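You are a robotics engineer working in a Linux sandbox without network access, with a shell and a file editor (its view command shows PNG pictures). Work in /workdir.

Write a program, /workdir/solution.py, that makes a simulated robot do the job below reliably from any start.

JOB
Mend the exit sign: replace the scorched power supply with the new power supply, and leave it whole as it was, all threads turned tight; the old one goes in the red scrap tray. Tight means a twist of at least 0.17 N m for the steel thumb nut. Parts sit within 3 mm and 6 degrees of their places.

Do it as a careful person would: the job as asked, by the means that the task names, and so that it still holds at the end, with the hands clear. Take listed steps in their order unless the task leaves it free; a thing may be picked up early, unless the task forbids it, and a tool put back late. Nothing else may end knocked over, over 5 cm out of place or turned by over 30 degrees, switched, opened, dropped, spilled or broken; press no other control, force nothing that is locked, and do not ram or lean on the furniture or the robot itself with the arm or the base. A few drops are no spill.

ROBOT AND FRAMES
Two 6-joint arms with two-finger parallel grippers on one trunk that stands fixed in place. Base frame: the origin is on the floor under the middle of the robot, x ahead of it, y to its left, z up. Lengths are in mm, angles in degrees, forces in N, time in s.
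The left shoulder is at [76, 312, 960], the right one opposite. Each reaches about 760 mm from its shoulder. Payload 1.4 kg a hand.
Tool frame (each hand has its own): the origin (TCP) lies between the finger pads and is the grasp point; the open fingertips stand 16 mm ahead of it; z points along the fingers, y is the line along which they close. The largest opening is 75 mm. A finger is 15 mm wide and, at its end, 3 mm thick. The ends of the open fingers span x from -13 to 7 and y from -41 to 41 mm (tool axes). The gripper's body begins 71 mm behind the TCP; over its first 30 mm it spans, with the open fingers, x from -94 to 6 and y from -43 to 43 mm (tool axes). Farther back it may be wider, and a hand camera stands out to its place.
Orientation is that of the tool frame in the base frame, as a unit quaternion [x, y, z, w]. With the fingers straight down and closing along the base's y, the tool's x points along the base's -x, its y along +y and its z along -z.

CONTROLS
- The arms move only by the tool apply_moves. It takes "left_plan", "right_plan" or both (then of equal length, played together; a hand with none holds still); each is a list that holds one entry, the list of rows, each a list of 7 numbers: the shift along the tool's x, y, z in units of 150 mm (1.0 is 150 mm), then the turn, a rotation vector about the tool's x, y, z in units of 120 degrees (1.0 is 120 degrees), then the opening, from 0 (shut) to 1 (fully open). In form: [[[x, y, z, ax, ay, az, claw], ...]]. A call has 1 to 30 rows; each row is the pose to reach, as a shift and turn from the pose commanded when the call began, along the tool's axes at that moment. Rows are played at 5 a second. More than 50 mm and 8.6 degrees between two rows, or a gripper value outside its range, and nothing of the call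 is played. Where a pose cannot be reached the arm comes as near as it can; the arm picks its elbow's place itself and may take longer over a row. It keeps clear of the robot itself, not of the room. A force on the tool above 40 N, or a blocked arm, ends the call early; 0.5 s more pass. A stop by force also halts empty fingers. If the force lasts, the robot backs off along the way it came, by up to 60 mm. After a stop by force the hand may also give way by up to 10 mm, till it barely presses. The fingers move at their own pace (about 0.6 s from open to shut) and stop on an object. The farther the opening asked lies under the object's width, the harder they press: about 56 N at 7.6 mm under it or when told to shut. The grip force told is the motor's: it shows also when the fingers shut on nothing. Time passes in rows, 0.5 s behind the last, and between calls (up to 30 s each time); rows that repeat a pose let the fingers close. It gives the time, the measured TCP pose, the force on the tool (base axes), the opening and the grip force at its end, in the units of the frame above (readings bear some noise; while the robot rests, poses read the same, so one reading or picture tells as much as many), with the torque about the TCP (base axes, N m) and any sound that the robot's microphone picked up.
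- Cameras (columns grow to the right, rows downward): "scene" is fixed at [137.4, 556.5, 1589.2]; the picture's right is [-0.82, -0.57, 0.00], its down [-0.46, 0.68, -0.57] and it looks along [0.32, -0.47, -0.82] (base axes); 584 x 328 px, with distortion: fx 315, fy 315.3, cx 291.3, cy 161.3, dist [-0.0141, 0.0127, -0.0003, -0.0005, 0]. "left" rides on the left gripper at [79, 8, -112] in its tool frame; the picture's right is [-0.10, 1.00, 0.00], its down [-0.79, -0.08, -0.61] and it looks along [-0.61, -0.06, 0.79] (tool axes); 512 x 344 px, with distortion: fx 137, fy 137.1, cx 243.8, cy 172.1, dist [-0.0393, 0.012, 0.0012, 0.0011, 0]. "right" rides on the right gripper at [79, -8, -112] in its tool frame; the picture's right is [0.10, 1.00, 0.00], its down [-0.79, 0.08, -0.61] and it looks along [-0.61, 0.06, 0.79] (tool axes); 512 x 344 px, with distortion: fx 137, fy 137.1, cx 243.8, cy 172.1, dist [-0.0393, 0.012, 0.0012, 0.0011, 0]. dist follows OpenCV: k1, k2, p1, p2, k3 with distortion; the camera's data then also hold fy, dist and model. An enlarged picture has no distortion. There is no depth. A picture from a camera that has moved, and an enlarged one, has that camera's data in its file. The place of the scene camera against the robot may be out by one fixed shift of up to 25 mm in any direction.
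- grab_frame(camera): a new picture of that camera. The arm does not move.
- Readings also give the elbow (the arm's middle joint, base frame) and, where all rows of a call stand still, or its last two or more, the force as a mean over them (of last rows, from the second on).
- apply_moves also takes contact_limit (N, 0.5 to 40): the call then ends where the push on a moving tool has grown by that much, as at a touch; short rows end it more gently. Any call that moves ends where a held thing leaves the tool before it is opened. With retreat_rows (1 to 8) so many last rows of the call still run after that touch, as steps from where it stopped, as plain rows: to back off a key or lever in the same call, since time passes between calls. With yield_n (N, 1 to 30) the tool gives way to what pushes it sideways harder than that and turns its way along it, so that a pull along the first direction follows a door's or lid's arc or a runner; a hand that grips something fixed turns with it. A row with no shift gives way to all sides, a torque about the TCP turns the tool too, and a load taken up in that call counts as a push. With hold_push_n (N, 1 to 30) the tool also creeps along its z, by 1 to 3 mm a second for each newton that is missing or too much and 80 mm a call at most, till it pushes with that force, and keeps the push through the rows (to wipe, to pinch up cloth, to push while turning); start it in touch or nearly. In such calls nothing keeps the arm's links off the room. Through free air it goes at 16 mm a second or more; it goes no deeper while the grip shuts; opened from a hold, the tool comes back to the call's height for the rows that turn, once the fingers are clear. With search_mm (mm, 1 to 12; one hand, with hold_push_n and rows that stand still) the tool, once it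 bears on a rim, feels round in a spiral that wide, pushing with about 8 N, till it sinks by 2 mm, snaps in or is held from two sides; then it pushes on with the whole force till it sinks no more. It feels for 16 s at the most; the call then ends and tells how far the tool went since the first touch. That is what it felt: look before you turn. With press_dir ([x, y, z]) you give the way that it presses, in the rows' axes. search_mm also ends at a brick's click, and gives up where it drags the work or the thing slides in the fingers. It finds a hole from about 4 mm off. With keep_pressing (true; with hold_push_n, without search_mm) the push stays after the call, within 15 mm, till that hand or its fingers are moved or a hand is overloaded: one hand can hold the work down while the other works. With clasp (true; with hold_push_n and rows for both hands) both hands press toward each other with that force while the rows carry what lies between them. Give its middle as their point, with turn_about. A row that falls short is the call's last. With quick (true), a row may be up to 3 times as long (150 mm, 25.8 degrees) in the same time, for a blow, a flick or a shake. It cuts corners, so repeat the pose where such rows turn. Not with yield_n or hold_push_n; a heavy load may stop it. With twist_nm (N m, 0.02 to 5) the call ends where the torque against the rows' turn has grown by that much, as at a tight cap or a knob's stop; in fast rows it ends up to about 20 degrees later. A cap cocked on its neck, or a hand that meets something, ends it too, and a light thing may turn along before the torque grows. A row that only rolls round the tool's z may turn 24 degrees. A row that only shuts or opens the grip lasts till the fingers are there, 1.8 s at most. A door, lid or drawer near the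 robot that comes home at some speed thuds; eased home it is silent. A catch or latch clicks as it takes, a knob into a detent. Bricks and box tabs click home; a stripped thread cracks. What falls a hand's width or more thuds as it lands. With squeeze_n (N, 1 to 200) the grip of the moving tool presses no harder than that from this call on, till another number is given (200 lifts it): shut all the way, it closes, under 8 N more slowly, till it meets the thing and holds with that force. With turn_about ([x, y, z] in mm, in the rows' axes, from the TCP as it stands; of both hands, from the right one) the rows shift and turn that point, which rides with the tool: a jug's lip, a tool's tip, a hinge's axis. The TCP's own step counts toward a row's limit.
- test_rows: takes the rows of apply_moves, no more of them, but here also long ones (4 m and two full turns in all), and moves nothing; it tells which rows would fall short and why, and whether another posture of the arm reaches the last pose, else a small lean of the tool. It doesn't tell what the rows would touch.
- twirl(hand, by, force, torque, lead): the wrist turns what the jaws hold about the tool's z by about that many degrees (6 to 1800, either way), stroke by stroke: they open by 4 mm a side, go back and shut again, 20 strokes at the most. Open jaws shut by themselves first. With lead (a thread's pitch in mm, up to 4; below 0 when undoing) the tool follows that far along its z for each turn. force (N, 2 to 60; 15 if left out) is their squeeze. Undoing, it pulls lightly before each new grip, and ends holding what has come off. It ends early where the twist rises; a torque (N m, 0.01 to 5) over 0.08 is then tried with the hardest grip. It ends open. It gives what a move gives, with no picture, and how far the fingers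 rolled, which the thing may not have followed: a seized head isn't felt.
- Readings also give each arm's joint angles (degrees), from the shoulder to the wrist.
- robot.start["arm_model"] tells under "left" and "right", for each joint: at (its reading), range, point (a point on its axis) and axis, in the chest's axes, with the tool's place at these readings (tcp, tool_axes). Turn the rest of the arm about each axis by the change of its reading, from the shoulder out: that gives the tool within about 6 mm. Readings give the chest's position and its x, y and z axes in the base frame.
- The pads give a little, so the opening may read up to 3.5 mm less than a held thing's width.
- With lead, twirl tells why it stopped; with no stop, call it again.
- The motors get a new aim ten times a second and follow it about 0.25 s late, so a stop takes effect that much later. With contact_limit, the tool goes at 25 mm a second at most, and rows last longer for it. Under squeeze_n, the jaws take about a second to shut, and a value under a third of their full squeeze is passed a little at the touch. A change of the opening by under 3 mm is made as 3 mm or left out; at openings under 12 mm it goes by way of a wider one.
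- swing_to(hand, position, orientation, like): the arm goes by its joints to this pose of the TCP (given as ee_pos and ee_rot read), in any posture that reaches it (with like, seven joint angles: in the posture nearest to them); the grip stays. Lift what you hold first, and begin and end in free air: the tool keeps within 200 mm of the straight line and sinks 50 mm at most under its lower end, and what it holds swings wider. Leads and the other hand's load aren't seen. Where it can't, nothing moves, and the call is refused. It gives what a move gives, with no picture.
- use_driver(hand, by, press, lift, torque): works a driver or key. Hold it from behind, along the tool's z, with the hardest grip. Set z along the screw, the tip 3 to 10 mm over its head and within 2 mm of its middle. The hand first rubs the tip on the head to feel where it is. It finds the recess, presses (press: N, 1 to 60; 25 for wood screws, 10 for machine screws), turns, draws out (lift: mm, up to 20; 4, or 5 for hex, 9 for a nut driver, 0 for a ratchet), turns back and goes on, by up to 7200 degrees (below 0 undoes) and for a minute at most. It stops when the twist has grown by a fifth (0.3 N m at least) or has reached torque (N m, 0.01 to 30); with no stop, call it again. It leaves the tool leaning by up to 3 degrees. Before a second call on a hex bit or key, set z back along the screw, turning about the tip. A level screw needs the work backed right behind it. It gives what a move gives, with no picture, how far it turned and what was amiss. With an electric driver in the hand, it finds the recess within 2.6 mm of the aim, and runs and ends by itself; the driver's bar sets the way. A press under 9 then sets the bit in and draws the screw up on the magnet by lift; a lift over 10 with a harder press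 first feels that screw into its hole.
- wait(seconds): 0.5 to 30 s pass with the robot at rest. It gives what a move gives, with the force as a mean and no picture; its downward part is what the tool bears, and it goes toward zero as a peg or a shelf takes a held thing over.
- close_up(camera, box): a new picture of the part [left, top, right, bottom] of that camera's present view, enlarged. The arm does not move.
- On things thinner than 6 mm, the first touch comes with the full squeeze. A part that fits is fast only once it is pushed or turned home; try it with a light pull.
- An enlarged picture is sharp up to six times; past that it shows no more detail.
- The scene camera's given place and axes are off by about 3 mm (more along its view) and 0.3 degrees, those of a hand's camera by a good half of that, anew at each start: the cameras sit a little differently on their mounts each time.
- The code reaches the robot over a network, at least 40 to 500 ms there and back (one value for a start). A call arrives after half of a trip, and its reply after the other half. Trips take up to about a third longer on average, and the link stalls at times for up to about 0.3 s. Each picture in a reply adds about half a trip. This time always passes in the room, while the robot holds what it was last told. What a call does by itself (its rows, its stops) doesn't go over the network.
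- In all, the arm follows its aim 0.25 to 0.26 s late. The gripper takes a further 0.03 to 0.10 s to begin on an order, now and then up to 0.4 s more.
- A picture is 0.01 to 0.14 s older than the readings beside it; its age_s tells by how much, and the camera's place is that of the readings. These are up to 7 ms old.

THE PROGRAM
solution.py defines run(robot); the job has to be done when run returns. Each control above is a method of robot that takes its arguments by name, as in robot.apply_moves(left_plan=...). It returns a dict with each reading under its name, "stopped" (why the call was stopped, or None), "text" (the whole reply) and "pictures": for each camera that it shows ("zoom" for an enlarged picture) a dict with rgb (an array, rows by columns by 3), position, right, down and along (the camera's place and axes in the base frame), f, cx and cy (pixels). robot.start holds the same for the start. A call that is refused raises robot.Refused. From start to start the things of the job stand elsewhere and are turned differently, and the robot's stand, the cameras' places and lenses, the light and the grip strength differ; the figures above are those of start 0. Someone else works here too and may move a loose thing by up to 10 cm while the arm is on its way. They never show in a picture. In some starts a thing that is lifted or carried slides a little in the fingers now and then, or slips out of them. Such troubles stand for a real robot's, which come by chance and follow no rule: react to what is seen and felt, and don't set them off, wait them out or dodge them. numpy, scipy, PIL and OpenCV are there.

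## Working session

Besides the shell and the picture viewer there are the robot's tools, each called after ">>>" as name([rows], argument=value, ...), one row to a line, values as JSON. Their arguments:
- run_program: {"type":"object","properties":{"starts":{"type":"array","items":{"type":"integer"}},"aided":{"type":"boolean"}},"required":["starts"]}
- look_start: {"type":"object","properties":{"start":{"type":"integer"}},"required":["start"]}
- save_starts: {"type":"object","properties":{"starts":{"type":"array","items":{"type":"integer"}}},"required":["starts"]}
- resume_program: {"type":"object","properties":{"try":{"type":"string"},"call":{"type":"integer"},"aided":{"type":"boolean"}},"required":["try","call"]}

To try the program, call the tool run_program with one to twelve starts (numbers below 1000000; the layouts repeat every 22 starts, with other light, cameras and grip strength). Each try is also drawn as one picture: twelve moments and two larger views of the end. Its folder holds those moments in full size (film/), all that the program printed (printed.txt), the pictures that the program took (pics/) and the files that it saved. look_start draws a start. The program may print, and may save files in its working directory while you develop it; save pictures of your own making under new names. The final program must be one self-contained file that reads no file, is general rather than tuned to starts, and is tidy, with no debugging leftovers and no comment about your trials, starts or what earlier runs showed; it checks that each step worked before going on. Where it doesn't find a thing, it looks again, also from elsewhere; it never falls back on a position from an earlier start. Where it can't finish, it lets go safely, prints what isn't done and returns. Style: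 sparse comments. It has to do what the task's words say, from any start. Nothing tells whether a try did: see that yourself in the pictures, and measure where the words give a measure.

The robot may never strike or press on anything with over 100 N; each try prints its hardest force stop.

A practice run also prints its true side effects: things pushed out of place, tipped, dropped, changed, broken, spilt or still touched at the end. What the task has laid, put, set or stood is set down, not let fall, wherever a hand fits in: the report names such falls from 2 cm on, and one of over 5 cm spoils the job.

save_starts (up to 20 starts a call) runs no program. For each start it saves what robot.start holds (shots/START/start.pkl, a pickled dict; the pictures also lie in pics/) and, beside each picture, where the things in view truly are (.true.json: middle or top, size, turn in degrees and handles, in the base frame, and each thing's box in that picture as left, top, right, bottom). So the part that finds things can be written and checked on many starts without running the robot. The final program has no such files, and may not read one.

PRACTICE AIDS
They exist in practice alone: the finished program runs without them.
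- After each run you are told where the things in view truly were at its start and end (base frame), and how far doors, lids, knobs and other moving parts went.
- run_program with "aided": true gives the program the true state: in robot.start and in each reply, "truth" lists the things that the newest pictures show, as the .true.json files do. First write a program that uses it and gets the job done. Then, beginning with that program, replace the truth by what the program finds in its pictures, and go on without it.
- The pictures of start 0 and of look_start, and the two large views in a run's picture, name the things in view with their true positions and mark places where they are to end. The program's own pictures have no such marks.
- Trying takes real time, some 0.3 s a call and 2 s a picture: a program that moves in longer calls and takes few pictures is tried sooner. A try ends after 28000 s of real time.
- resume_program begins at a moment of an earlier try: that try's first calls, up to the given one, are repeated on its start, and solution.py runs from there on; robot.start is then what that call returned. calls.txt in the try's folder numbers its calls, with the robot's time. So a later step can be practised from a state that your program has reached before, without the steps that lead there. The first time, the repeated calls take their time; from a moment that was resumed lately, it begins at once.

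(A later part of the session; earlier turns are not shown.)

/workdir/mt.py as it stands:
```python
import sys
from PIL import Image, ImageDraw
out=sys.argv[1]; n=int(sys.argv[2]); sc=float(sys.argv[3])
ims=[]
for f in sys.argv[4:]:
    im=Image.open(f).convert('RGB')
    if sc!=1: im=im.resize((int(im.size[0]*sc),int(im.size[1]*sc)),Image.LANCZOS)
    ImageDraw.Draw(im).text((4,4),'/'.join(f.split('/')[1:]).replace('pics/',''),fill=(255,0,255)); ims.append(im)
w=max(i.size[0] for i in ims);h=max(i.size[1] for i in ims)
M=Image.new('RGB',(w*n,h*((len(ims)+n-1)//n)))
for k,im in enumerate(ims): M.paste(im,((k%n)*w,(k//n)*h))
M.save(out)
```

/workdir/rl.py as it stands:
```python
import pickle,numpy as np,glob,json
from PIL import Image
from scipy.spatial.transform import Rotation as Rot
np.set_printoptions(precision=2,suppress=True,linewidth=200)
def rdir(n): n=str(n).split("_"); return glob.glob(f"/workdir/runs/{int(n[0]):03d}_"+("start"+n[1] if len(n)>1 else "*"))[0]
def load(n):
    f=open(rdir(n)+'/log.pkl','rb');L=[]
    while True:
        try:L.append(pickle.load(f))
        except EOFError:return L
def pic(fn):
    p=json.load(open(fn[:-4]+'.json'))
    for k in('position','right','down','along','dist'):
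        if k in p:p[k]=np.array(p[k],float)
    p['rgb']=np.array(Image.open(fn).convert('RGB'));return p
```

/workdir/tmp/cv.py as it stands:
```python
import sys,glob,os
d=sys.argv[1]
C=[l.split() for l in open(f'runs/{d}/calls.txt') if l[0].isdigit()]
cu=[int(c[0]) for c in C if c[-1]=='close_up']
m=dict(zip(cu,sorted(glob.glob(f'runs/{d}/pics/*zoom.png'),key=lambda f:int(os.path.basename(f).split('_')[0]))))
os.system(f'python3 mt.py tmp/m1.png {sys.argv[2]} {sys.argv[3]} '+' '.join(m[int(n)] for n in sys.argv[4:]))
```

>>> run_program(starts=[96437,256088,156382,850294,70330,853434,385037,320517,781837,288049])

```text
start 96437: the program ran to its end; ended at 1275 s after 414 calls; force stops 0; side effects: none; picture: runs/064_start96437/film.png
truly, at the start (base frame, mm): green sign hood middle [480.0, 7.0, 790.0], turned -85.0 degrees; black end clamp middle [469.0, 135.0, 793.0], turned -85.0 degrees; black end clamp middle [490.0, -120.0, 793.0], turned 95.0 degrees; new power supply middle [352.0, 215.0, 758.0], turned -36.0 degrees; steel thumb nut middle [469.0, 141.0, 821.0], turned -85.0 degrees; steel thumb nut middle [491.0, -126.0, 821.0], turned -85.0 degrees; scrap tray top [461.0, -309.0, 750.0], turned -107.0 degrees; blue plug lead middle [324.0, 428.0, 749.0]; red plug lead middle [315.0, 543.0, 749.0]; blue barrel plug middle [408.0, 468.0, 753.0], turned -85.0 degrees; blue barrel plug middle [414.0, 403.0, 753.0], turned -85.0 degrees; red barrel plug middle [404.0, 517.0, 753.0], turned -85.0 degrees; red barrel plug middle [399.0, 583.0, 753.0], turned -85.0 degrees; red scrap tray middle [461.0, -309.0, 761.0], turned -107.0 degrees; exit sign leaflet middle [610.0, -77.0, 895.0], turned -85.0 degrees
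truly, at the end (base frame, mm): green sign hood middle [480.0, 7.0, 790.0], turned -85.0 degrees; black end clamp middle [468.0, 135.0, 793.0], turned -85.0 degrees; black end clamp middle [490.0, -121.0, 793.0], turned 94.0 degrees; new power supply middle [480.0, 7.0, 779.0], turned -85.0 degrees; steel thumb nut middle [469.0, 141.0, 821.0], turned -13.0 degrees; steel thumb nut middle [491.0, -126.0, 821.0], turned -92.0 degrees; scorched power supply middle [458.0, -310.0, 762.0], turned -92.0 degrees; scrap tray top [461.0, -309.0, 750.0], turned -107.0 degrees; red scrap tray middle [461.0, -309.0, 761.0], turned -107.0 degrees; blue plug lead middle [324.0, 428.0, 749.0]; blue barrel plug middle [414.0, 403.0, 753.0], turned -85.0 degrees; exit sign leaflet middle [610.0, -77.0, 895.0], turned -85.0 degrees; blue barrel plug middle [408.0, 468.0, 753.0], turned -85.0 degrees; red barrel plug middle [404.0, 517.0, 753.0], turned -85.0 degrees; red plug lead middle [315.0, 543.0, 749.0]; red barrel plug middle [399.0, 583.0, 753.0], turned -85.0 degrees
The exit sign is mended.

start 256088: the program ran to its end; ended at 1310 s after 396 calls; force stops 0; side effects: none; picture: runs/064_start256088/film.png
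truly, at the start (base frame, mm): green sign hood middle [490.0, 24.0, 778.0], turned -88.0 degrees; black end clamp middle [486.0, 152.0, 780.0], turned -88.0 degrees; black end clamp middle [495.0, -103.0, 780.0], turned 92.0 degrees; new power supply middle [473.0, 255.0, 746.0], turned 179.0 degrees; steel thumb nut middle [485.0, 158.0, 808.0], turned -88.0 degrees; steel thumb nut middle [495.0, -109.0, 808.0], turned -88.0 degrees; scrap tray top [456.0, -286.0, 738.0], turned -110.0 degrees; blue plug lead middle [354.0, 452.0, 737.0]; red scrap tray middle [456.0, -286.0, 749.0], turned -110.0 degrees; red plug lead middle [351.0, 568.0, 737.0]; blue barrel plug middle [443.0, 423.0, 741.0], turned -88.0 degrees; blue barrel plug middle [440.0, 489.0, 741.0], turned -88.0 degrees; red barrel plug middle [438.0, 537.0, 741.0], turned -88.0 degrees; red barrel plug middle [436.0, 603.0, 741.0], turned -88.0 degrees; exit sign leaflet middle [640.0, 65.0, 883.0], turned -91.0 degrees
truly, at the end (base frame, mm): green sign hood middle [490.0, 25.0, 778.0], turned -88.0 degrees; black end clamp middle [485.0, 153.0, 780.0], turned -88.0 degrees; black end clamp middle [495.0, -104.0, 780.0], turned 92.0 degrees; new power supply middle [490.0, 24.0, 767.0], turned -88.0 degrees; steel thumb nut middle [485.0, 158.0, 808.0], turned 157.0 degrees; steel thumb nut middle [495.0, -109.0, 808.0], turned -110.0 degrees; scorched power supply middle [453.0, -287.0, 750.0], turned -94.0 degrees; scrap tray top [456.0, -286.0, 738.0], turned -110.0 degrees; red scrap tray middle [456.0, -286.0, 749.0], turned -110.0 degrees; blue barrel plug middle [443.0, 423.0, 741.0], turned -88.0 degrees; blue plug lead middle [354.0, 452.0, 737.0]; blue barrel plug middle [440.0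, 489.0, 741.0], turned -88.0 degrees; exit sign leaflet middle [640.0, 65.0, 883.0], turned -91.0 degrees; red plug lead middle [351.0, 568.0, 737.0]
The exit sign is mended.

start 156382: the program ran to its end; ended at 1444 s after 436 calls; force stops 0; side effects: none; picture: runs/064_start156382/film.png
truly, at the start (base frame, mm): green sign hood middle [528.0, 33.0, 793.0], turned -95.0 degrees; black end clamp middle [539.0, 160.0, 795.0], turned -95.0 degrees; black end clamp middle [516.0, -95.0, 795.0], turned 85.0 degrees; new power supply middle [444.0, 377.0, 761.0], turned -14.0 degrees; steel thumb nut middle [539.0, 166.0, 823.0], turned -95.0 degrees; steel thumb nut middle [516.0, -101.0, 823.0], turned -95.0 degrees; scrap tray top [492.0, -290.0, 753.0], turned -64.0 degrees; blue plug lead middle [446.0, 474.0, 752.0]; red plug lead middle [456.0, 589.0, 752.0]; red scrap tray middle [492.0, -290.0, 764.0], turned -64.0 degrees; blue barrel plug middle [530.0, 434.0, 756.0], turned -95.0 degrees; blue barrel plug middle [535.0, 499.0, 756.0], turned -95.0 degrees; red barrel plug middle [540.0, 548.0, 756.0], turned -95.0 degrees; red barrel plug middle [545.0, 614.0, 756.0], turned -95.0 degrees; exit sign leaflet middle [672.0, 31.0, 898.0], turned -92.0 degrees
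truly, at the end (base frame, mm): green sign hood middle [528.0, 33.0, 793.0], turned -95.0 degrees; black end clamp middle [539.0, 161.0, 795.0], turned -95.0 degrees; black end clamp middle [517.0, -95.0, 795.0], turned 83.0 degrees; new power supply middle [528.0, 33.0, 782.0], turned -95.0 degrees; steel thumb nut middle [539.0, 166.0, 823.0], turned 74.0 degrees; steel thumb nut middle [516.0, -101.0, 823.0], turned -122.0 degrees; scorched power supply middle [491.0, -291.0, 765.0], turned -138.0 degrees; scrap tray top [492.0, -290.0, 753.0], turned -64.0 degrees; red scrap tray middle [492.0, -290.0, 764.0], turned -64.0 degrees; blue plug lead middle [446.0, 474.0, 752.0]; blue barrel plug middle [530.0, 434.0, 756.0], turned -95.0 degrees; blue barrel plug middle [535.0, 499.0, 756.0], turned -95.0 degrees
The exit sign is mended.

start 850294: the program ran to its end; ended at 1335 s after 431 calls; force stops 0; side effects: none; picture: runs/064_start850294/film.png
truly, at the start (base frame, mm): green sign hood middle [499.0, 68.0, 776.0], turned -84.0 degrees; black end clamp middle [486.0, 195.0, 779.0], turned -84.0 degrees; black end clamp middle [513.0, -60.0, 779.0], turned 96.0 degrees; new power supply middle [501.0, 391.0, 744.0], turned 6.0 degrees; steel thumb nut middle [486.0, 201.0, 807.0], turned -84.0 degrees; steel thumb nut middle [513.0, -66.0, 807.0], turned -84.0 degrees; scrap tray top [469.0, -255.0, 736.0], turned -105.0 degrees; blue plug lead middle [335.0, 485.0, 735.0]; red scrap tray middle [469.0, -255.0, 747.0], turned -105.0 degrees; red plug lead middle [324.0, 600.0, 735.0]; blue barrel plug middle [425.0, 461.0, 739.0], turned -84.0 degrees; blue barrel plug middle [419.0, 527.0, 739.0], turned -84.0 degrees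; red barrel plug middle [413.0, 576.0, 739.0], turned -84.0 degrees; exit sign leaflet middle [636.0, 20.0, 881.0], turned -87.0 degrees; red barrel plug middle [407.0, 642.0, 739.0], turned -84.0 degrees
truly, at the end (base frame, mm): green sign hood middle [500.0, 68.0, 776.0], turned -84.0 degrees; black end clamp middle [485.0, 195.0, 779.0], turned -85.0 degrees; black end clamp middle [512.0, -59.0, 779.0], turned 96.0 degrees; new power supply middle [499.0, 68.0, 765.0], turned -84.0 degrees; steel thumb nut middle [486.0, 201.0, 807.0], turned 166.0 degrees; steel thumb nut middle [513.0, -66.0, 807.0], turned -66.0 degrees; scorched power supply middle [468.0, -255.0, 748.0], turned -120.0 degrees; scrap tray top [469.0, -255.0, 736.0], turned -105.0 degrees; red scrap tray middle [469.0, -255.0, 747.0], turned -105.0 degrees; blue barrel plug middle [425.0, 461.0, 739.0], turned -84.0 degrees; blue plug lead middle [335.0, 485.0, 735.0]; blue barrel plug middle [419.0, 527.0, 739.0], turned -84.0 degrees; exit sign leaflet middle [636.0, 20.0, 881.0], turned -87.0 degrees; red barrel plug middle [413.0, 576.0, 739.0], turned -84.0 degrees
The exit sign is mended.

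start 70330: the program ran to its end; ended at 1319 s after 420 calls; force stops 0; side effects: none; picture: runs/064_start70330/film.png
truly, at the start (base frame, mm): green sign hood middle [527.0, 93.0, 789.0], turned -88.0 degrees; black end clamp middle [522.0, 220.0, 791.0], turned -88.0 degrees; black end clamp middle [532.0, -35.0, 791.0], turned 92.0 degrees; new power supply middle [608.0, 331.0, 757.0], turned -102.0 degrees; steel thumb nut middle [522.0, 226.0, 819.0], turned -88.0 degrees; steel thumb nut middle [532.0, -41.0, 819.0], turned -88.0 degrees; scrap tray top [492.0, -184.0, 749.0], turned -78.0 degrees; red scrap tray middle [492.0, -184.0, 760.0], turned -78.0 degrees; blue plug lead middle [390.0, 520.0, 748.0]; blue barrel plug middle [478.0, 490.0, 752.0], turned -88.0 degrees; exit sign leaflet middle [671.0, 51.0, 894.0], turned -85.0 degrees; blue barrel plug middle [475.0, 556.0, 752.0], turned -88.0 degrees
truly, at the end (base frame, mm): green sign hood middle [527.0, 93.0, 789.0], turned -88.0 degrees; black end clamp middle [521.0, 220.0, 791.0], turned -88.0 degrees; black end clamp middle [531.0, -36.0, 791.0], turned 92.0 degrees; new power supply middle [527.0, 93.0, 778.0], turned -88.0 degrees; steel thumb nut middle [522.0, 226.0, 819.0], turned 157.0 degrees; steel thumb nut middle [532.0, -41.0, 819.0], turned -102.0 degrees; scorched power supply middle [492.0, -185.0, 761.0], turned 87.0 degrees; scrap tray top [492.0, -184.0, 749.0], turned -78.0 degrees; red scrap tray middle [492.0, -184.0, 760.0], turned -78.0 degrees; blue plug lead middle [390.0, 520.0, 748.0]; blue barrel plug middle [478.0, 490.0, 752.0], turned -88.0 degrees; exit sign leaflet middle [671.0, 50.0, 894.0], turned -85.0 degrees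; blue barrel plug middle [475.0, 556.0, 752.0], turned -88.0 degrees
The exit sign is mended.

start 853434: the program ran to its end; ended at 1190 s after 483 calls; force stops 0; side effects: none; picture: runs/064_start853434/film.png
truly, at the start (base frame, mm): green sign hood middle [483.0, 133.0, 783.0], turned -83.0 degrees; black end clamp middle [468.0, 260.0, 786.0], turned -83.0 degrees; black end clamp middle [498.0, 6.0, 786.0], turned 97.0 degrees; new power supply middle [383.0, 400.0, 751.0], turned -77.0 degrees; steel thumb nut middle [467.0, 266.0, 814.0], turned -83.0 degrees; steel thumb nut middle [499.0, 0.0, 814.0], turned -83.0 degrees; scrap tray top [473.0, -147.0, 743.0], turned -111.0 degrees; blue plug lead middle [313.0, 548.0, 742.0]; red scrap tray middle [473.0, -147.0, 754.0], turned -111.0 degrees; blue barrel plug middle [403.0, 526.0, 746.0], turned -83.0 degrees; red plug lead middle [299.0, 663.0, 742.0]; blue barrel plug middle [395.0, 591.0, 746.0], turned -83.0 degrees; red barrel plug middle [389.0, 640.0, 746.0], turned -83.0 degrees; red barrel plug middle [381.0, 706.0, 746.0], turned -83.0 degrees; exit sign leaflet middle [616.0, 147.0, 888.0], turned -81.0 degrees
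truly, at the end (base frame, mm): green sign hood middle [483.0, 133.0, 783.0], turned -83.0 degrees; black end clamp middle [467.0, 260.0, 786.0], turned -83.0 degrees; black end clamp middle [498.0, 5.0, 786.0], turned 91.0 degrees; new power supply middle [483.0, 133.0, 772.0], turned -83.0 degrees; steel thumb nut middle [499.0, 0.0, 814.0], turned -67.0 degrees; scorched power supply middle [460.0, -141.0, 755.0], turned -51.0 degrees; scrap tray top [473.0, -147.0, 743.0], turned -111.0 degrees; red scrap tray middle [473.0, -147.0, 754.0], turned -111.0 degrees; exit sign leaflet middle [616.0, 147.0, 888.0], turned -81.0 degrees; blue barrel plug middle [403.0, 526.0, 746.0], turned -83.0 degrees; blue plug lead middle [313.0, 548.0, 742.0]
Stopped: the right end clamp does not sit in its place. Not done: clear the hands and check the sign.

start 385037: the program ran to its end; ended at 1197 s after 399 calls; force stops 0; side effects: none; picture: runs/064_start385037/film.png
truly, at the start (base frame, mm): green sign hood middle [514.0, 83.0, 778.0], turned -85.0 degrees; black end clamp middle [503.0, 211.0, 781.0], turned -85.0 degrees; black end clamp middle [524.0, -45.0, 781.0], turned 95.0 degrees; new power supply middle [357.0, 85.0, 746.0], turned -24.0 degrees; steel thumb nut middle [503.0, 217.0, 809.0], turned -85.0 degrees; steel thumb nut middle [524.0, -51.0, 809.0], turned -85.0 degrees; scrap tray top [460.0, -173.0, 738.0], turned -107.0 degrees; blue plug lead middle [358.0, 504.0, 738.0]; red plug lead middle [349.0, 619.0, 738.0]; blue barrel plug middle [448.0, 478.0, 741.0], turned -85.0 degrees; blue barrel plug middle [442.0, 544.0, 741.0], turned -85.0 degrees; red scrap tray middle [460.0, -173.0, 749.0], turned -107.0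 degrees; red barrel plug middle [438.0, 593.0, 741.0], turned -85.0 degrees; red barrel plug middle [433.0, 659.0, 741.0], turned -85.0 degrees
truly, at the end (base frame, mm): green sign hood middle [513.0, 83.0, 778.0], turned -85.0 degrees; black end clamp middle [502.0, 211.0, 781.0], turned -85.0 degrees; black end clamp middle [523.0, -45.0, 781.0], turned 95.0 degrees; new power supply middle [514.0, 83.0, 768.0], turned -86.0 degrees; steel thumb nut middle [503.0, 217.0, 809.0], turned -81.0 degrees; steel thumb nut middle [524.0, -51.0, 809.0], turned -70.0 degrees; scorched power supply middle [457.0, -173.0, 750.0], turned -107.0 degrees; scrap tray top [460.0, -173.0, 738.0], turned -107.0 degrees; red scrap tray middle [460.0, -173.0, 749.0], turned -107.0 degrees; exit sign leaflet middle [639.0, 193.0, 884.0], turned -82.0 degrees; blue plug lead middle [358.0, 504.0, 738.0]; blue barrel plug middle [448.0, 478.0, 741.0], turned -85.0 degrees; blue barrel plug middle [442.0, 544.0, 741.0], turned -85.0 degrees
The exit sign is mended.

start 320517: the program ran to its end; ended at 1202 s after 407 calls; force stops 0; side effects: none; picture: runs/064_start320517/film.png
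truly, at the start (base frame, mm): green sign hood middle [502.0, 23.0, 782.0], turned -96.0 degrees; black end clamp middle [515.0, 150.0, 784.0], turned -96.0 degrees; black end clamp middle [488.0, -104.0, 784.0], turned 84.0 degrees; new power supply middle [381.0, 233.0, 750.0], turned -159.0 degrees; steel thumb nut middle [516.0, 156.0, 812.0], turned -96.0 degrees; steel thumb nut middle [487.0, -110.0, 812.0], turned -96.0 degrees; scrap tray top [390.0, -270.0, 742.0], turned -73.0 degrees; red scrap tray middle [390.0, -270.0, 753.0], turned -73.0 degrees; blue plug lead middle [428.0, 466.0, 741.0]; red plug lead middle [441.0, 581.0, 741.0]; blue barrel plug middle [511.0, 424.0, 745.0], turned -96.0 degrees; blue barrel plug middle [518.0, 490.0, 745.0], turned -96.0 degrees; red barrel plug middle [524.0, 538.0, 745.0], turned -96.0 degrees; exit sign leaflet middle [639.0, 10.0, 887.0], turned -91.0 degrees; red barrel plug middle [531.0, 604.0, 745.0], turned -96.0 degrees
truly, at the end (base frame, mm): green sign hood middle [502.0, 23.0, 782.0], turned -96.0 degrees; black end clamp middle [515.0, 151.0, 784.0], turned -95.0 degrees; black end clamp middle [487.0, -105.0, 784.0], turned 84.0 degrees; new power supply middle [502.0, 23.0, 771.0], turned -96.0 degrees; steel thumb nut middle [516.0, 156.0, 812.0], turned 147.0 degrees; steel thumb nut middle [487.0, -110.0, 812.0], turned -98.0 degrees; scorched power supply middle [388.0, -273.0, 754.0], turned -103.0 degrees; scrap tray top [390.0, -270.0, 742.0], turned -73.0 degrees; red scrap tray middle [390.0, -270.0, 753.0], turned -73.0 degrees; blue plug lead middle [428.0, 466.0, 741.0]; blue barrel plug middle [511.0, 424.0, 745.0], turned -96.0 degrees; blue barrel plug middle [518.0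, 490.0, 745.0], turned -96.0 degrees; exit sign leaflet middle [639.0, 10.0, 887.0], turned -91.0 degrees
The exit sign is mended.

start 781837: the program ran to its end; ended at 1319 s after 510 calls; force stops 0; side effects: none; picture: runs/064_start781837/film.png
truly, at the start (base frame, mm): green sign hood middle [512.0, 46.0, 778.0], turned -83.0 degrees; black end clamp middle [497.0, 173.0, 781.0], turned -83.0 degrees; black end clamp middle [527.0, -81.0, 781.0], turned 97.0 degrees; new power supply middle [372.0, 361.0, 746.0], turned -148.0 degrees; steel thumb nut middle [496.0, 179.0, 809.0], turned -83.0 degrees; steel thumb nut middle [528.0, -87.0, 809.0], turned -83.0 degrees; scrap tray top [457.0, -273.0, 738.0], turned -62.0 degrees; blue plug lead middle [342.0, 462.0, 738.0]; red plug lead middle [328.0, 576.0, 738.0]; blue barrel plug middle [424.0, 505.0, 741.0], turned -83.0 degrees; blue barrel plug middle [432.0, 439.0, 741.0], turned -83.0 degrees; red barrel plug middle [419.0, 553.0, 741.0], turned -83.0 degrees; red barrel plug middle [411.0, 619.0, 741.0], turned -83.0 degrees; red scrap tray middle [457.0, -273.0, 749.0], turned -62.0 degrees
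truly, at the end (base frame, mm): green sign hood middle [512.0, 46.0, 778.0], turned -83.0 degrees; black end clamp middle [496.0, 174.0, 781.0], turned -83.0 degrees; black end clamp middle [528.0, -81.0, 781.0], turned 97.0 degrees; new power supply middle [512.0, 46.0, 768.0], turned -83.0 degrees; steel thumb nut middle [496.0, 179.0, 809.0], turned 169.0 degrees; steel thumb nut middle [528.0, -87.0, 809.0], turned -59.0 degrees; scorched power supply middle [454.0, -273.0, 750.0], turned -136.0 degrees; scrap tray top [457.0, -273.0, 738.0], turned -62.0 degrees; red scrap tray middle [457.0, -273.0, 749.0], turned -62.0 degrees; blue plug lead middle [342.0, 462.0, 738.0]; blue barrel plug middle [432.0, 439.0, 741.0], turned -83.0 degrees; blue barrel plug middle [424.0, 505.0, 741.0], turned -83.0 degrees; red barrel plug middle [419.0, 553.0, 741.0], turned -83.0 degrees; red plug lead middle [328.0, 576.0, 738.0]
The exit sign is mended.

start 288049: the program ran to its end; ended at 1163 s after 369 calls; force stops 0; side effects: none; picture: runs/064_start288049/film.png
truly, at the start (base frame, mm): green sign hood middle [484.0, 106.0, 789.0], turned -83.0 degrees; black end clamp middle [470.0, 234.0, 792.0], turned -83.0 degrees; black end clamp middle [499.0, -21.0, 792.0], turned 97.0 degrees; new power supply middle [465.0, 407.0, 757.0], turned 77.0 degrees; steel thumb nut middle [469.0, 240.0, 820.0], turned -83.0 degrees; steel thumb nut middle [500.0, -27.0, 820.0], turned -83.0 degrees; scrap tray top [601.0, -185.0, 749.0], turned -77.0 degrees; blue plug lead middle [315.0, 522.0, 749.0]; blue barrel plug middle [405.0, 499.0, 752.0], turned -83.0 degrees; red plug lead middle [301.0, 637.0, 749.0]; blue barrel plug middle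 [397.0, 565.0, 752.0], turned -83.0 degrees; red barrel plug middle [391.0, 614.0, 752.0], turned -83.0 degrees; red barrel plug middle [384.0, 679.0, 752.0], turned -83.0 degrees; red scrap tray middle [601.0, -185.0, 760.0], turned -77.0 degrees
truly, at the end (base frame, mm): green sign hood middle [485.0, 107.0, 789.0], turned -83.0 degrees; black end clamp middle [469.0, 234.0, 792.0], turned -84.0 degrees; black end clamp middle [499.0, -22.0, 792.0], turned 97.0 degrees; new power supply middle [484.0, 106.0, 779.0], turned -83.0 degrees; steel thumb nut middle [469.0, 240.0, 820.0], turned 161.0 degrees; steel thumb nut middle [500.0, -27.0, 820.0], turned -62.0 degrees; scorched power supply middle [599.0, -184.0, 761.0], turned -151.0 degrees; scrap tray top [601.0, -185.0, 749.0], turned -77.0 degrees; exit sign leaflet middle [632.0, 209.0, 895.0], turned -84.0 degrees; blue barrel plug middle [405.0, 499.0, 752.0], turned -83.0 degrees; blue plug lead middle [315.0, 522.0, 749.0]; red scrap tray middle [601.0, -185.0, 760.0], turned -77.0 degrees; blue barrel plug middle [397.0, 565.0, 752.0], turned -83.0 degrees
The exit sign is mended.
```

```bash
cd /workdir; awk '$2>640' runs/064_start853434/calls.txt | awk '{s=substr($4,1,1); if(s=="c") printf "[%s %d] ", $1, $2; else printf "%s", s}'; echo; cat src/b_shapes.py
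```

```text
aa[212 643] aa[215 649] aa[218 659] a[220 662] aaa[224 670] aa[227 674] aa[230 681] a[232 685] a[234 687] aaa[238 695] aa[241 698] a[243 701] a[245 704] a[247 706] aa[250 710] a[252 713] a[254 715] aaaaaaaaaaaaaaaaaaaaaaaaaaaaaaaaaaaaaaaaaaaaaaaaaaaaaaaa[311 933] a[313 936] aaa[317 943] aa[320 947] a[322 950] aa[325 954] a[327 956] a[329 958] aaaaaaaaaaaaaaaaaaaaaaaaaaaaaaaaaaaaaaaaaaaaaa[376 1154] [377 1154] [378 1155] [379 1155] [380 1155] [381 1155] [382 1155] [383 1155] ww[386 1158] [387 1158] [388 1158] [389 1158] [390 1159] [391 1159] [392 1159] [393 1159] [394 1159] [395 1160] [396 1160] [397 1160] ww[400 1162] [401 1162] [402 1163] [403 1163] [404 1163] [405 1163] [406 1164] [407 1164] [408 1164] [409 1164] [410 1164] [411 1164] ww[414 1167] [415 1167] [416 1167] [417 1167] [418 1168] [419 1168] [420 1168] [421 1168] [422 1169] [423 1169] [424 1169] [425 1169] ww[428 1171] [429 1172] [430 1172] [431 1172] [432 1172] [433 1173] [434 1173] [435 1173] [436 1173] [437 1174] [438 1174] [439 1174] ww[442 1176] [443 1176] [444 1177] [445 1177] [446 1177] [447 1177] [448 1178] [449 1178] [450 1178] [451 1178] [452 1178] [453 1178] ww[456 1181] [457 1181] [458 1181] [459 1181] [460 1182] [461 1182] [462 1182] [463 1182] [464 1182] [465 1183] [466 1183] [467 1183] ww[470 1185] [471 1185] [472 1186] [473 1186] [474 1186] [475 1187] [476 1187] [477 1187] [478 1187] [479 1187] [480 1187] [481 1188] aa


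# ---------------------------------------------------------------- shapes

TABLE, WOOD, ALU, GREEN, WHITE, BLACK, STEEL, BLUE, YELLOW, BROWN, RED, FINGER, HOLE, MIRROR, OTHER = range(15)

# How each material looks (log brightness, log red/green, log blue/yellow) and how much that varies.
LOOK, SPREAD = np.hsplit(np.array([
    [0.0, -0.15, -0.12, 0.35, 0.04, 0.05], [0.0, 0.27, -0.55, 0.4, 0.05, 0.08], [0.25, 0.04, -0.1, 0.4, 0.05, 0.08],
    [-0.45, -0.8, -0.2, 0.5, 0.25, 0.3], [0.65, 0.02, -0.07, 0.2, 0.04, 0.05], [-0.8, 0.04, -0.05, 0.25, 0.05, 0.06],
    [-0.05, 0.04, -0.08, 0.4, 0.04, 0.06], [-0.35, -0.6, 0.75, 0.5, 0.2, 0.15], [0.1, 0.2, -1.3, 0.3, 0.08, 0.35],
    [-0.7, 0.35, -0.55, 0.35, 0.08, 0.12], [-0.7, 1.3, -0.8, 0.4, 0.25, 0.25], [-0.95, 0.05, -0.12, 0.2, 0.06, 0.08],
    [-1.6, 0.0, -0.05, 0.3, 0.2, 0.2], [-0.3, 0.0, -0.1, 2.0, 0.5, 0.5], [0.0, 0.0, -0.1, 2.0, 1.0, 1.0]]), 2)
TOP_LIKE_SIDES = (WOOD, WHITE, STEEL, YELLOW, RED, FINGER, MIRROR)


class Prism:
    """A convex solid between two matching polygons. A surface is twice its material, plus one on top."""

    def __init__(self, bottom, top, material, sides=None, bevel=0.0, traced=True):
        bottom, top = np.array(bottom, float), np.array(top, float)
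        n = len(bottom)
        self.corners = V = np.vstack([bottom, top])
        self.surfaces = np.r_[np.full(n + 1, 2 * (material if sides is None else sides)), 2 * material + 1]
        self.bevel, self.traced = bevel, traced
        self.middle = V.mean(0)
        self.radius = norm(V - self.middle).max()
        i = np.arange(n)
        j = (i + 1) % n
        caps = [np.cross(p - p.mean(0), p[j] - p.mean(0)).sum(0) for p in (bottom, top)]
        normals = unit(np.vstack([np.cross(top[j] - bottom, top - bottom[j])] + caps))
        centres = np.vstack([(bottom + bottom[j] + top + top[j]) / 4, bottom.mean(0), top.mean(0)])
        self.normals = normals * np.sign(((centres - self.middle) * normals).sum(1))[:, None]
        self.offsets = (self.normals * centres).sum(1)
        # Each edge: its two corners and its two faces.
        self.edges = np.vstack([np.c_[i, j, i, np.full(n, n)], np.c_[i + n, j + n, i, np.full(n, n + 1)],
                                np.c_[j, j + n, i, j]])

    def moved(self, T):
        solid = copy.copy(self)
        solid.corners, solid.middle = apply(T, self.corners), apply(T, self.middle)
        solid.normals = self.normals @ T[:3, :3].T
        solid.offsets = self.offsets + solid.normals @ T[:3, 3]
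        return solid

    def distance(self, points):
        return (points @ self.normals.T - self.offsets).max(-1)

    def hit(self, eye, rays):
        """The unit rays that meet the solid, how far off, and on which surface."""
        to = self.middle - eye
        near = np.flatnonzero(to @ to - (rays @ to) ** 2 <= self.radius ** 2)
        if not len(near):
            return near, near, near
        rate = rays[near] @ self.normals.T
        rate[np.abs(rate) < 1e-9] = 1e-9
        t = (self.offsets - self.normals @ eye) / rate
        entries = np.where(rate < 0, t, -np.inf)
        enter = entries.max(1)
        met = (enter < np.where(rate > 0, t, np.inf).min(1)) & (enter > 0)
        return near[met], enter[met], self.surfaces[entries[met].argmax(1)]

    def outline(self, eye, spacing):
        """Points on the outline and round the top, the way out at each, the surface inside and how it faces the eye."""
        front = self.normals @ eye > self.offsets
        first, second = front[self.edges[:, 2]], front[self.edges[:, 3]]
        e = self.edges[(first != second) | (second & (self.edges[:, 3] == len(front) - 1))]
        a, b = self.corners[e[:, 0]], self.corners[e[:, 1]]
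        length = norm(b - a)
        count = np.where(length > 0.5, np.ceil(length / spacing), 0).astype(int)
        k = np.repeat(np.arange(len(e)), count)
        s = (np.arange(len(k)) - np.repeat(np.cumsum(count) - count, count) + 0.5) / count[k]
        points = a[k] + s[:, None] * (b - a)[k]
        inside, beyond = np.where(front[e[k, 3]], e[k, 3:1:-1].T, e[k, 2:].T)
        corner = self.normals[inside] + self.normals[beyond]
        crease = front[beyond, None]
        out = unit(np.cross((b - a)[k], points - eye))
        out *= np.sign((out * np.where(crease, self.normals[beyond], corner)).sum(1))[:, None]
        rounding = 2 * (out * corner).sum(1) / (corner * corner).sum(1) - 1
        points = points - self.bevel * np.where(crease, 0.29 * corner, rounding[:, None] * out)
        return points, out, self.surfaces[inside], (self.normals[inside] * unit(eye - points)).sum(1)


class Body:
    def __init__(self, solids, T=None):
        self.solids, self.T = solids, np.eye(4) if T is None else T

    def moved(self, D):
        return Body(self.solids, D @ self.T)

    def corners(self):
        return apply(self.T, np.vstack([solid.corners for solid in self.solids]))

    def cloud(self, spacing=9.0):
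        """The corners, and points along the lines between them."""
        chords = [pair for solid in self.solids for pair in itertools.combinations(solid.corners, 2)]
        points = np.vstack([np.linspace(a, b, int(norm(b - a) / spacing) + 2) for a, b in chords])
        thinned = points[np.unique(np.round(points / spacing), axis=0, return_index=True)[1]]
        return np.vstack([self.corners(), apply(self.T, thinned)])

    def distance(self, points):
        points = apply(inv(self.T), points)
        return np.min([solid.distance(points) for solid in self.solids], 0)


def slab(polygon, z0, z1, material, **kw):
    return Prism([(x, y, z0) for x, y in polygon], [(x, y, z1) for x, y in polygon], material, **kw)


def box(x0, x1, y0, y1, z0, z1, material, **kw):
    return slab([(x0, y0), (x1, y0), (x1, y1), (x0, y1)], z0, z1, material, **kw)


def ring(r, z, count):
    a = np.arange(count) * 2 * np.pi / count
    return np.c_[r * np.cos(a), r * np.sin(a), np.full(count, z)]


def disc(x, y, r, z0, z1, material, count=12, **kw):
    return slab(ring(r / np.cos(np.pi / count), 0, count)[:, :2] + (x, y), z0, z1, material, **kw)


def bore(r, height):
    return [disc(0, 0, r, z, z + skin, HOLE, count=16) for z, skin in ((0, -0.05), (height, 0.05))]


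# The sign's frame: on the bench under the middle of the hood, x along the arrow, y away from the robot.
STUD_X, STUD_TOP, DECK, POCKET, RIB_TOP = 134.0, 82.0, 26.0, 20.6, 33.5
HOOD_HEIGHT, CLAMP_HEIGHT, NUT_HEIGHT, SUPPLY_HEIGHT = 36.1, 40.8, 15.0, 24.0
TRAY_FLOOR, THREAD = 4.0, 6.0

BENCH = [box(-1500, 1500, -205, 200, -20, -4, TABLE, traced=False),
         box(-260, 260, 66, 200, 0, 0.05, OTHER, traced=False)]
BOARD = ([box(-175, 175, -50, 50, -0.2, 12.2, WOOD, bevel=1.9), box(-155, 155, -34, 34, 12.2, DECK, ALU, bevel=1.0),
          box(-38, 38, -13, 13, DECK, DECK + 0.05, OTHER, traced=False)]
         + [disc(x, y, 3.3, 12.2, 12.7, STEEL) for x in (-165, 165) for y in (-40, 40)]
         + [solid for s in (-1, 1) for solid in (
             disc(s * STUD_X, 0, 2.8, DECK, STUD_TOP, MIRROR),
             disc(s * STUD_X, 0, 3.4, STUD_TOP, STUD_TOP + 2.5, OTHER, traced=False),
             box(s * 99, s * 111, -24, 24, DECK, RIB_TOP, ALU, traced=False),
             box(s * 47, s * 97, -15, 15, DECK, DECK + 1.8, WHITE))]
         + [box(x - 2.5, x + 2.5, y - 2.5, y + 2.5, DECK + 1.8, DECK + 2.1, YELLOW)
            for x in (-88, -72, -56, 56, 72, 88) for y in (-8, 8)])
HOOD = ([box(-115, 115, -27.9, 27.9, 0, HOOD_HEIGHT, GREEN, bevel=0.8),
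         slab([(68, -18.9), (93.6, 0), (68, 18.9)], HOOD_HEIGHT, HOOD_HEIGHT + 0.1, WHITE)]
        + [box(*stroke, HOOD_HEIGHT, HOOD_HEIGHT + 0.1, WHITE) for stroke in (
            (42.9, 69, -6.7, 6.7), (-62.5, -55.1, -18.1, 18.1), (-56, -48, 11.6, 18.1), (-56, -48, -18.1, -11.6),
            (-56, -49, -2.8, 3.6), (-25.2, -17.8, -18.1, 18.1), (-15.4, -0.5, 11.6, 18.1), (-11.7, -4.3, -18.1, 12))]
        + [box(-46, -27, -18.1, 18.1, HOOD_HEIGHT, HOOD_HEIGHT + 0.1, OTHER, traced=False)])
CLAMP = [box(-17, 17.8, -21, 21, 0, CLAMP_HEIGHT, BLACK, bevel=0.7),
         box(16, 28.8, -21, 21, HOOD_HEIGHT + 0.3, CLAMP_HEIGHT, BLACK, bevel=0.7), *bore(3.6, CLAMP_HEIGHT)]
NUT = [disc(0, 0, 11.95, 4.5, NUT_HEIGHT, STEEL, count=32, sides=MIRROR), disc(0, 0, 11.9, 4.5, 4.45, STEEL, count=32),
       disc(0, 0, 6.8, 4.5, 0, STEEL, count=16, sides=MIRROR), *bore(3.3, NUT_HEIGHT)]
SUPPLY = [box(-36.8, 36.8, -12, 12, 0, SUPPLY_HEIGHT, BLUE, bevel=1.2),
          box(-28, 28, -8.5, 8.5, SUPPLY_HEIGHT, SUPPLY_HEIGHT + 0.1, WHITE)]
# Where a top is darker than it would be the other way round: by the label's longer line, and by the arrow.
DARK_MARKS = {
    BLUE: [(x, y, SUPPLY_HEIGHT) for x in np.r_[-22.5:-16.5:0.5, 17:23:0.5] for y in np.arange(1.5, 6.5, 0.5)],
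    GREEN: [(x, y, HOOD_HEIGHT) for x in range(-84, -70) for y in range(-4, 5)]}
SCORCHED = [box(-36.8, 36.8, -12, 12, 0, SUPPLY_HEIGHT, BROWN, bevel=1.2)]
TRAY_RIM = np.array([(75, -51.5), (75, 51.5), (69, 57.5), (-69, 57.5),
                     (-75, 51.5), (-75, -51.5), (-69, -57.5), (69, -57.5)])
TRAY_RINGS = np.array([np.c_[TRAY_RIM - inset * np.sign(TRAY_RIM), np.full(8, z)]
                       for inset, z in ((2.3, 2), (5.3, 2), (0, 29.5), (3, 29.5))])
TRAY = [slab(TRAY_RINGS[1, :, :2], 0, TRAY_FLOOR, RED, traced=False)] + [
    Prism(*TRAY_RINGS[[[0, 0, 1, 1], [2, 2, 3, 3]], [k, k - 1, k - 1, k]], RED, traced=k % 2 == 1) for k in range(8)]

# Cross-sections of a finger in the tool frame: z, front x, back x, inner y, outer y.
FINGER_SECTIONS = [(16, 2.5, -0.8, 0, 1.5), (14.5, 6, -5.4, 0, 3.0), (11, 6, -9.3, 0, 3.3), (-5, 6, -21.4, -0.1, 6.3),
                   (-9, 6, -26.2, 0.5, 6.5), (-25, 6, -40.5, 1.4, 12.8), (-45, 6, -64.4, 4.4, 21.3),
                   (-52, 6, -94, 3, 26), (-71, 6, -94, 3, 27)]


@functools.lru_cache(maxsize=64)
def gripper_solids(width):
    solids = [box(-94, 6, -50, 50, -101, -68, FINGER, traced=False),
              disc(-44, 0, 30, -200, -101, FINGER, count=8, traced=False),
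              box(64, 108, -28, 28, -144, -98, FINGER, traced=False)]
    for side in (-1, 1):
        cuts = [[(x, side * (width / 2 + y), z)
                 for x, y in ((front, inner), (front, outer), (back, outer), (back, inner))]
                for z, front, back, inner, outer in FINGER_SECTIONS]
        solids += [Prism(a, b, FINGER, traced=a[0][2] > -40) for a, b in zip(cuts, cuts[1:])]
    return solids


def gripper_points(width):
    return Body(gripper_solids(width)).cloud()


FINGERS_DOWN = pose(R=[[0, -1, 0], [-1, 0, 0], [0, 0, -1]])


def hand(point, yaw, pitch, lean=0.0):
    """The tool's pose with the middle of its pads at the point. At yaw 0 the camera is on the robot's side."""
    return pose(point) @ turn(z=yaw) @ turn(y=lean) @ FINGERS_DOWN @ turn(y=-pitch) @ shift(z=-10)


# The ways a part may lie: tipped about x or y after a turn about z.
UPRIGHT = (0, 0, 0)
LIES = {BLACK: [(0, 73, 0), (0, -90, 0), (0, 90, 90), (0, -90, 90), (0, 180, 0)],
        STEEL: [(0, 42, 0), (0, 90, 0), (0, 180, 0)], BLUE: [(90, 0, 0), (180, 0, 0)],
        GREEN: [(90, 0, 0), (-90, 0, 0), (180, 0, 0)]}


def lying(solids, lie):
    """The pose in which the solids lie that way on the origin."""
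    T = turn(*lie[:2]) @ turn(z=lie[2])
    corners = Body(solids, T).corners()
    foot = (corners.min(0) + corners.max(0)) / 2 - (0, 0, np.ptp(corners[:, 2]) / 2)
    return pose(-foot) @ T


def laid(solids, lie):
    if lie == UPRIGHT:
        return solids
    tipped = [solid.moved(lying(solids, lie)) for solid in solids]
    if solids is NUT:
        # Steel shows its own colour where it faces up, and elsewhere mirrors what is round it.
        for solid in tipped[:3]:
            solid.surfaces = 2 * np.where(solid.normals[:, 2] > 0.7, STEEL, MIRROR)
    return tipped


class Part(Body):
    """A loose thing. It is gripped across its y axis, at a height and at one of some places along its x axis.
    rim is the height at which it first meets the sign on its way home, play how far off it may be there."""

    def __init__(self, name, shape, home, material, grip_height=0.0, grip_places=(0,), rim=0.0, play=0.0):
        self.arm, self.found, self.loose, self.missed_at = None, True, False, []
        super().__init__(shape, home)
        self.name, self.shape, self.home, self.material = name, shape, home, material
        self.upright_grip, self.rim, self.play = (grip_height, grip_places), rim, play
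        self.lay(UPRIGHT)

    def lay(self, lie):
        self.lie, self.tipped, self.solids = lie, lie != UPRIGHT, laid(self.shape, lie)
        self.round = self.shape is NUT and lie[1] % 180 == 0
        self.points = Body(self.solids).cloud()
        self.length, self.width, self.height = np.ptp(self.points, axis=0)
        tipped_grip = 0.6 * self.height, (0.2 * self.length,)
        self.grip_height, self.grip_places = tipped_grip if self.tipped else self.upright_grip
        self.opening = min(round(self.width) + 22, 75)

    @property
    def T(self):
        return self.arm.tool @ self.place if self.arm else self.place

    @T.setter
    def T(self, T):
        self.place = inv(self.arm.tool) @ T if self.arm else T

    @property
    def lift(self):
        return self.T[2, 3] - self.home[2, 3]

    def give_to(self, arm):
        T, self.arm = self.T, arm
        self.T = T

    def note_missing(self):
        self.found = False
        self.missed_at.append(self.T[:3, 3])

    def over_home(self, T):
        return norm(T[:2, 3] - self.home[:2, 3]) < 5 and tilt_of(T) < 12 and not self.tipped

    def is_home(self):
        """Whether it rests in its seat; a nut anywhere on its thread."""
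        off = gap(self.home, self.T)
        if self.solids is NUT:
            off[2:] = max(off[2] - THREAD, 0), tilt_of(self.T), 0, 0
        at_rest = self.found and not (self.arm or self.loose or self.tipped)
        return at_rest and norm(off[:3]) < 2.4 and norm(off[3:]) < 4.5

    def fits(self, width):
        return np.ptp(self.solids[0].corners[:, 1]) - 4 < width < self.width + (5 if self.tipped else 2)
```

```bash
cd /workdir && python3 tmp/cv.py 064_start853434 3 0.75 232 234 238 241 243 250 254 311 313 380 381 383
```

```text
(no output)
```

View /workdir/tmp/m1.png

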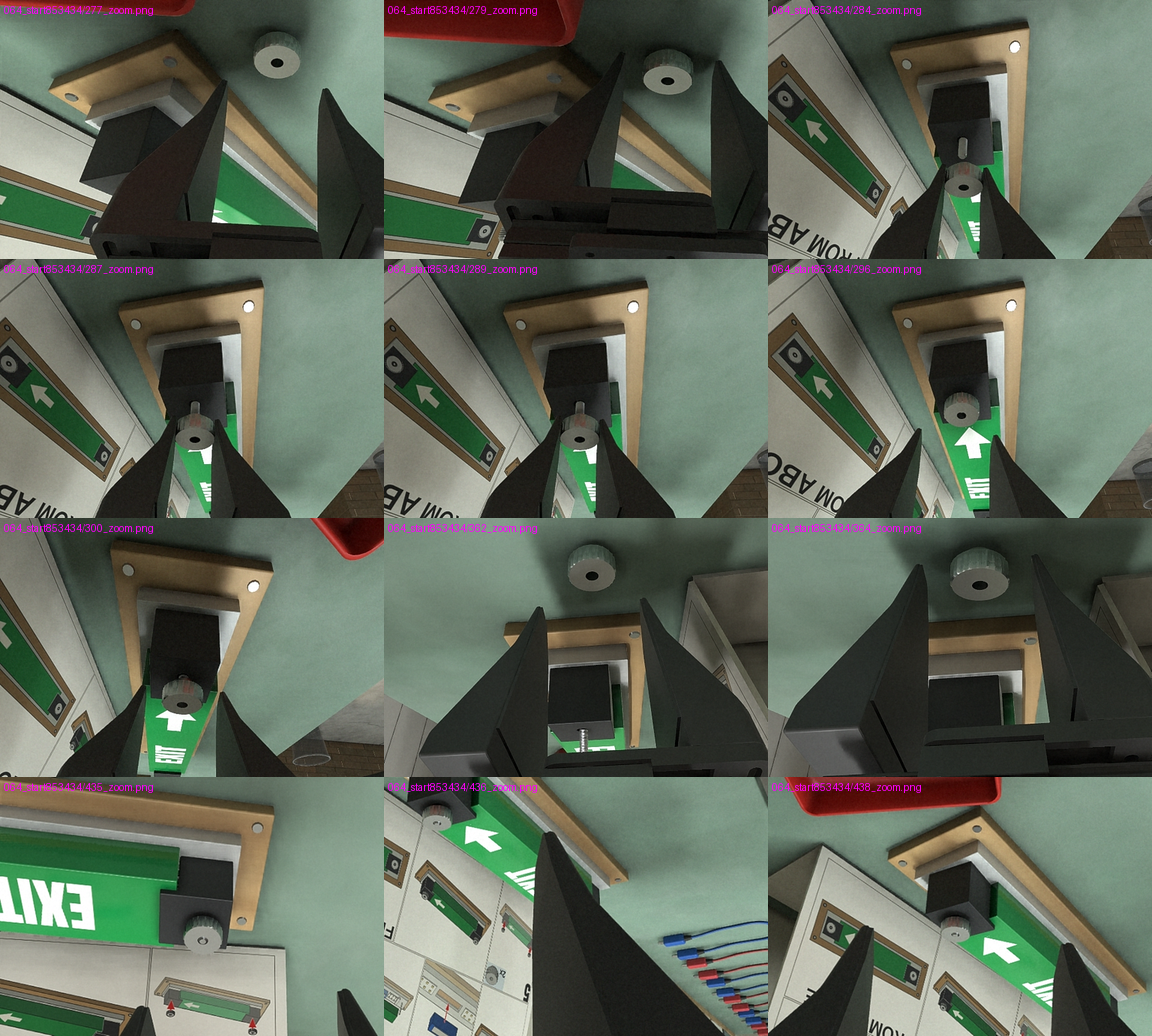

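```bash
cd /workdir && cat > solution.py <<'EOF'
def run(robot):
    r = robot.grab_frame(camera="right")
    for t in r.get("truth", []):
        if any(k in t.get("name", "") for k in ("clamp", "nut", "hood")):
            print(t)
EOF
sed -n 254,311p runs/064_start853434/calls.txt | awk '{printf "%s:%s ", $1, $2}'; echo; cat ex11.py | head -60; cat ck.py
```

```text
254:715.5 255:717.4 256:724.2 257:730.0 258:736.1 259:742.2 260:748.2 261:753.8 262:759.6 263:765.4 264:771.4 265:777.3 266:783.5 267:789.4 268:795.2 269:801.0 270:807.0 271:812.9 272:818.6 273:824.5 274:830.5 275:836.4 276:842.2 277:848.0 278:850.4 279:852.1 280:853.9 281:855.8 282:857.6 283:858.7 284:864.5 285:867.6 286:869.6 287:871.4 288:873.2 289:875.0 290:876.1 291:881.9 292:884.5 293:886.4 294:888.2 295:890.0 296:891.7 297:892.9 298:898.7 299:901.3 300:903.1 301:905.1 302:906.9 303:908.8 304:910.7 305:916.5 306:918.9 307:920.3 308:922.7 309:928.0 310:933.6 311:933.7 
def run(robot):
    robot=Logged(robot);J=restore(robot);J.failed_holds=[];n=J.nuts[0];n.found=False;rng=np.random.default_rng(SEED)
    for a in J.arms:a.take(a.call('wait',seconds=.5));a.swing(a.q);a.opening=0;a.grip(75)
    J.make_room=lambda:None;J.get_bearings()
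    def right():
        if n.arm:J.carry(n,J.spots)
        for _ in range(2):
            if n.tipped:J.carry(n,J.spots_to_right)
        if n.tipped:raise Trouble('tipped')
        a,g,_=J.plan(n,J.spots(n))[0];J.failed_holds.append((a,g));J.pick(a,n,g)
    try:
        for k in range(9):
            J.attempt(right);a=n.arm;dbg('DONE righted',k)
            J.approach(a,hand((rng.uniform(-170,-115),rng.uniform(-35,15),rng.uniform(108,120)),rng.uniform(-80,-20),rng.uniform(20,35),0))
            a.grip(45);n.give_to(None);n.found=False;dbg('DONE dropped')
            with contextlib.suppress(Trouble):J.survey()
        J.attempt(J.put_in,n);J.attempt(J.screw_down,n);J.attempt(J.finish);print('done')
    except Trouble as e:print(k,e)
SEED=2
import sys,glob,base64,zlib
from rl import rdir
f=glob.glob(rdir(sys.argv[1])+f'/ck_*{sys.argv[2]}*.pkl')[0]
open('/workdir/solution.py','a').write('\nCKPT=%r\n'%base64.b64encode(zlib.compress(open(f,'rb').read())).decode());print(f)
```

>>> resume_program(try="064_start853434", call=254, aided=true)

```text
start 853434: the program ran to its end; ended at 716 s after 1 calls; force stops 0; side effects: none; picture: runs/065_start853434/film.png
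truly, at the start (base frame, mm): green sign hood middle [483.0, 133.0, 783.0], turned -83.0 degrees; black end clamp middle [468.0, 260.0, 786.0], turned -83.0 degrees; black end clamp middle [498.0, 6.0, 786.0], turned 97.0 degrees; new power supply middle [383.0, 400.0, 751.0], turned -77.0 degrees; steel thumb nut middle [467.0, 266.0, 814.0], turned -83.0 degrees; steel thumb nut middle [499.0, 0.0, 814.0], turned -83.0 degrees; scrap tray top [473.0, -147.0, 743.0], turned -111.0 degrees; blue plug lead middle [313.0, 548.0, 742.0]; red scrap tray middle [473.0, -147.0, 754.0], turned -111.0 degrees; blue barrel plug middle [403.0, 526.0, 746.0], turned -83.0 degrees; red plug lead middle [299.0, 663.0, 742.0]; blue barrel plug middle [395.0, 591.0, 746.0], turned -83.0 degrees; red barrel plug middle [389.0, 640.0, 746.0], turned -83.0 degrees; red barrel plug middle [381.0, 706.0, 746.0], turned -83.0 degrees; exit sign leaflet middle [616.0, 147.0, 888.0], turned -81.0 degrees
truly, at the end (base frame, mm): green sign hood middle [483.0, 133.0, 783.0], turned -83.0 degrees; black end clamp middle [467.0, 260.0, 786.0], turned -83.0 degrees; black end clamp middle [499.0, 6.0, 786.0], turned 97.0 degrees; new power supply middle [483.0, 133.0, 772.0], turned -83.0 degrees; steel thumb nut middle [499.0, 0.0, 820.0], turned -57.0 degrees; scorched power supply middle [460.0, -141.0, 755.0], turned -51.0 degrees; scrap tray top [473.0, -147.0, 743.0], turned -111.0 degrees; red scrap tray middle [473.0, -147.0, 754.0], turned -111.0 degrees; exit sign leaflet middle [616.0, 147.0, 888.0], turned -81.0 degrees; blue barrel plug middle [403.0, 526.0, 746.0], turned -83.0 degrees; blue plug lead middle [313.0, 548.0, 742.0]
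{'name': 'green sign hood', 'centre': [483.0, 133.0, 783.0], 'size': [230.0, 56.0, 36.0], 'yaw': -83.0, 'tilt': 0, 'foot_top_z': [765.0, 801.0]}
{'name': 'black end clamp', 'centre': [467.0, 260.0, 786.0], 'size': [46.0, 42.0, 41.0], 'yaw': -83.0, 'tilt': 0, 'foot_top_z': [765.0, 806.0]}
{'name': 'black end clamp', 'centre': [499.0, 6.0, 786.0], 'size': [46.0, 42.0, 41.0], 'yaw': 97.0, 'tilt': 0, 'foot_top_z': [765.0, 806.0]}
{'name': 'steel thumb nut', 'centre': [473.0, 362.0, 747.0], 'size': [25.0, 25.0, 15.0], 'yaw': -170.0, 'tilt': 0, 'foot_top_z': [739.0, 754.0]}
{'name': 'steel thumb nut', 'centre': [499.0, 0.0, 820.0], 'size': [25.0, 25.0, 15.0], 'yaw': -57.0, 'tilt': 0, 'foot_top_z': [812.0, 827.0]}
```

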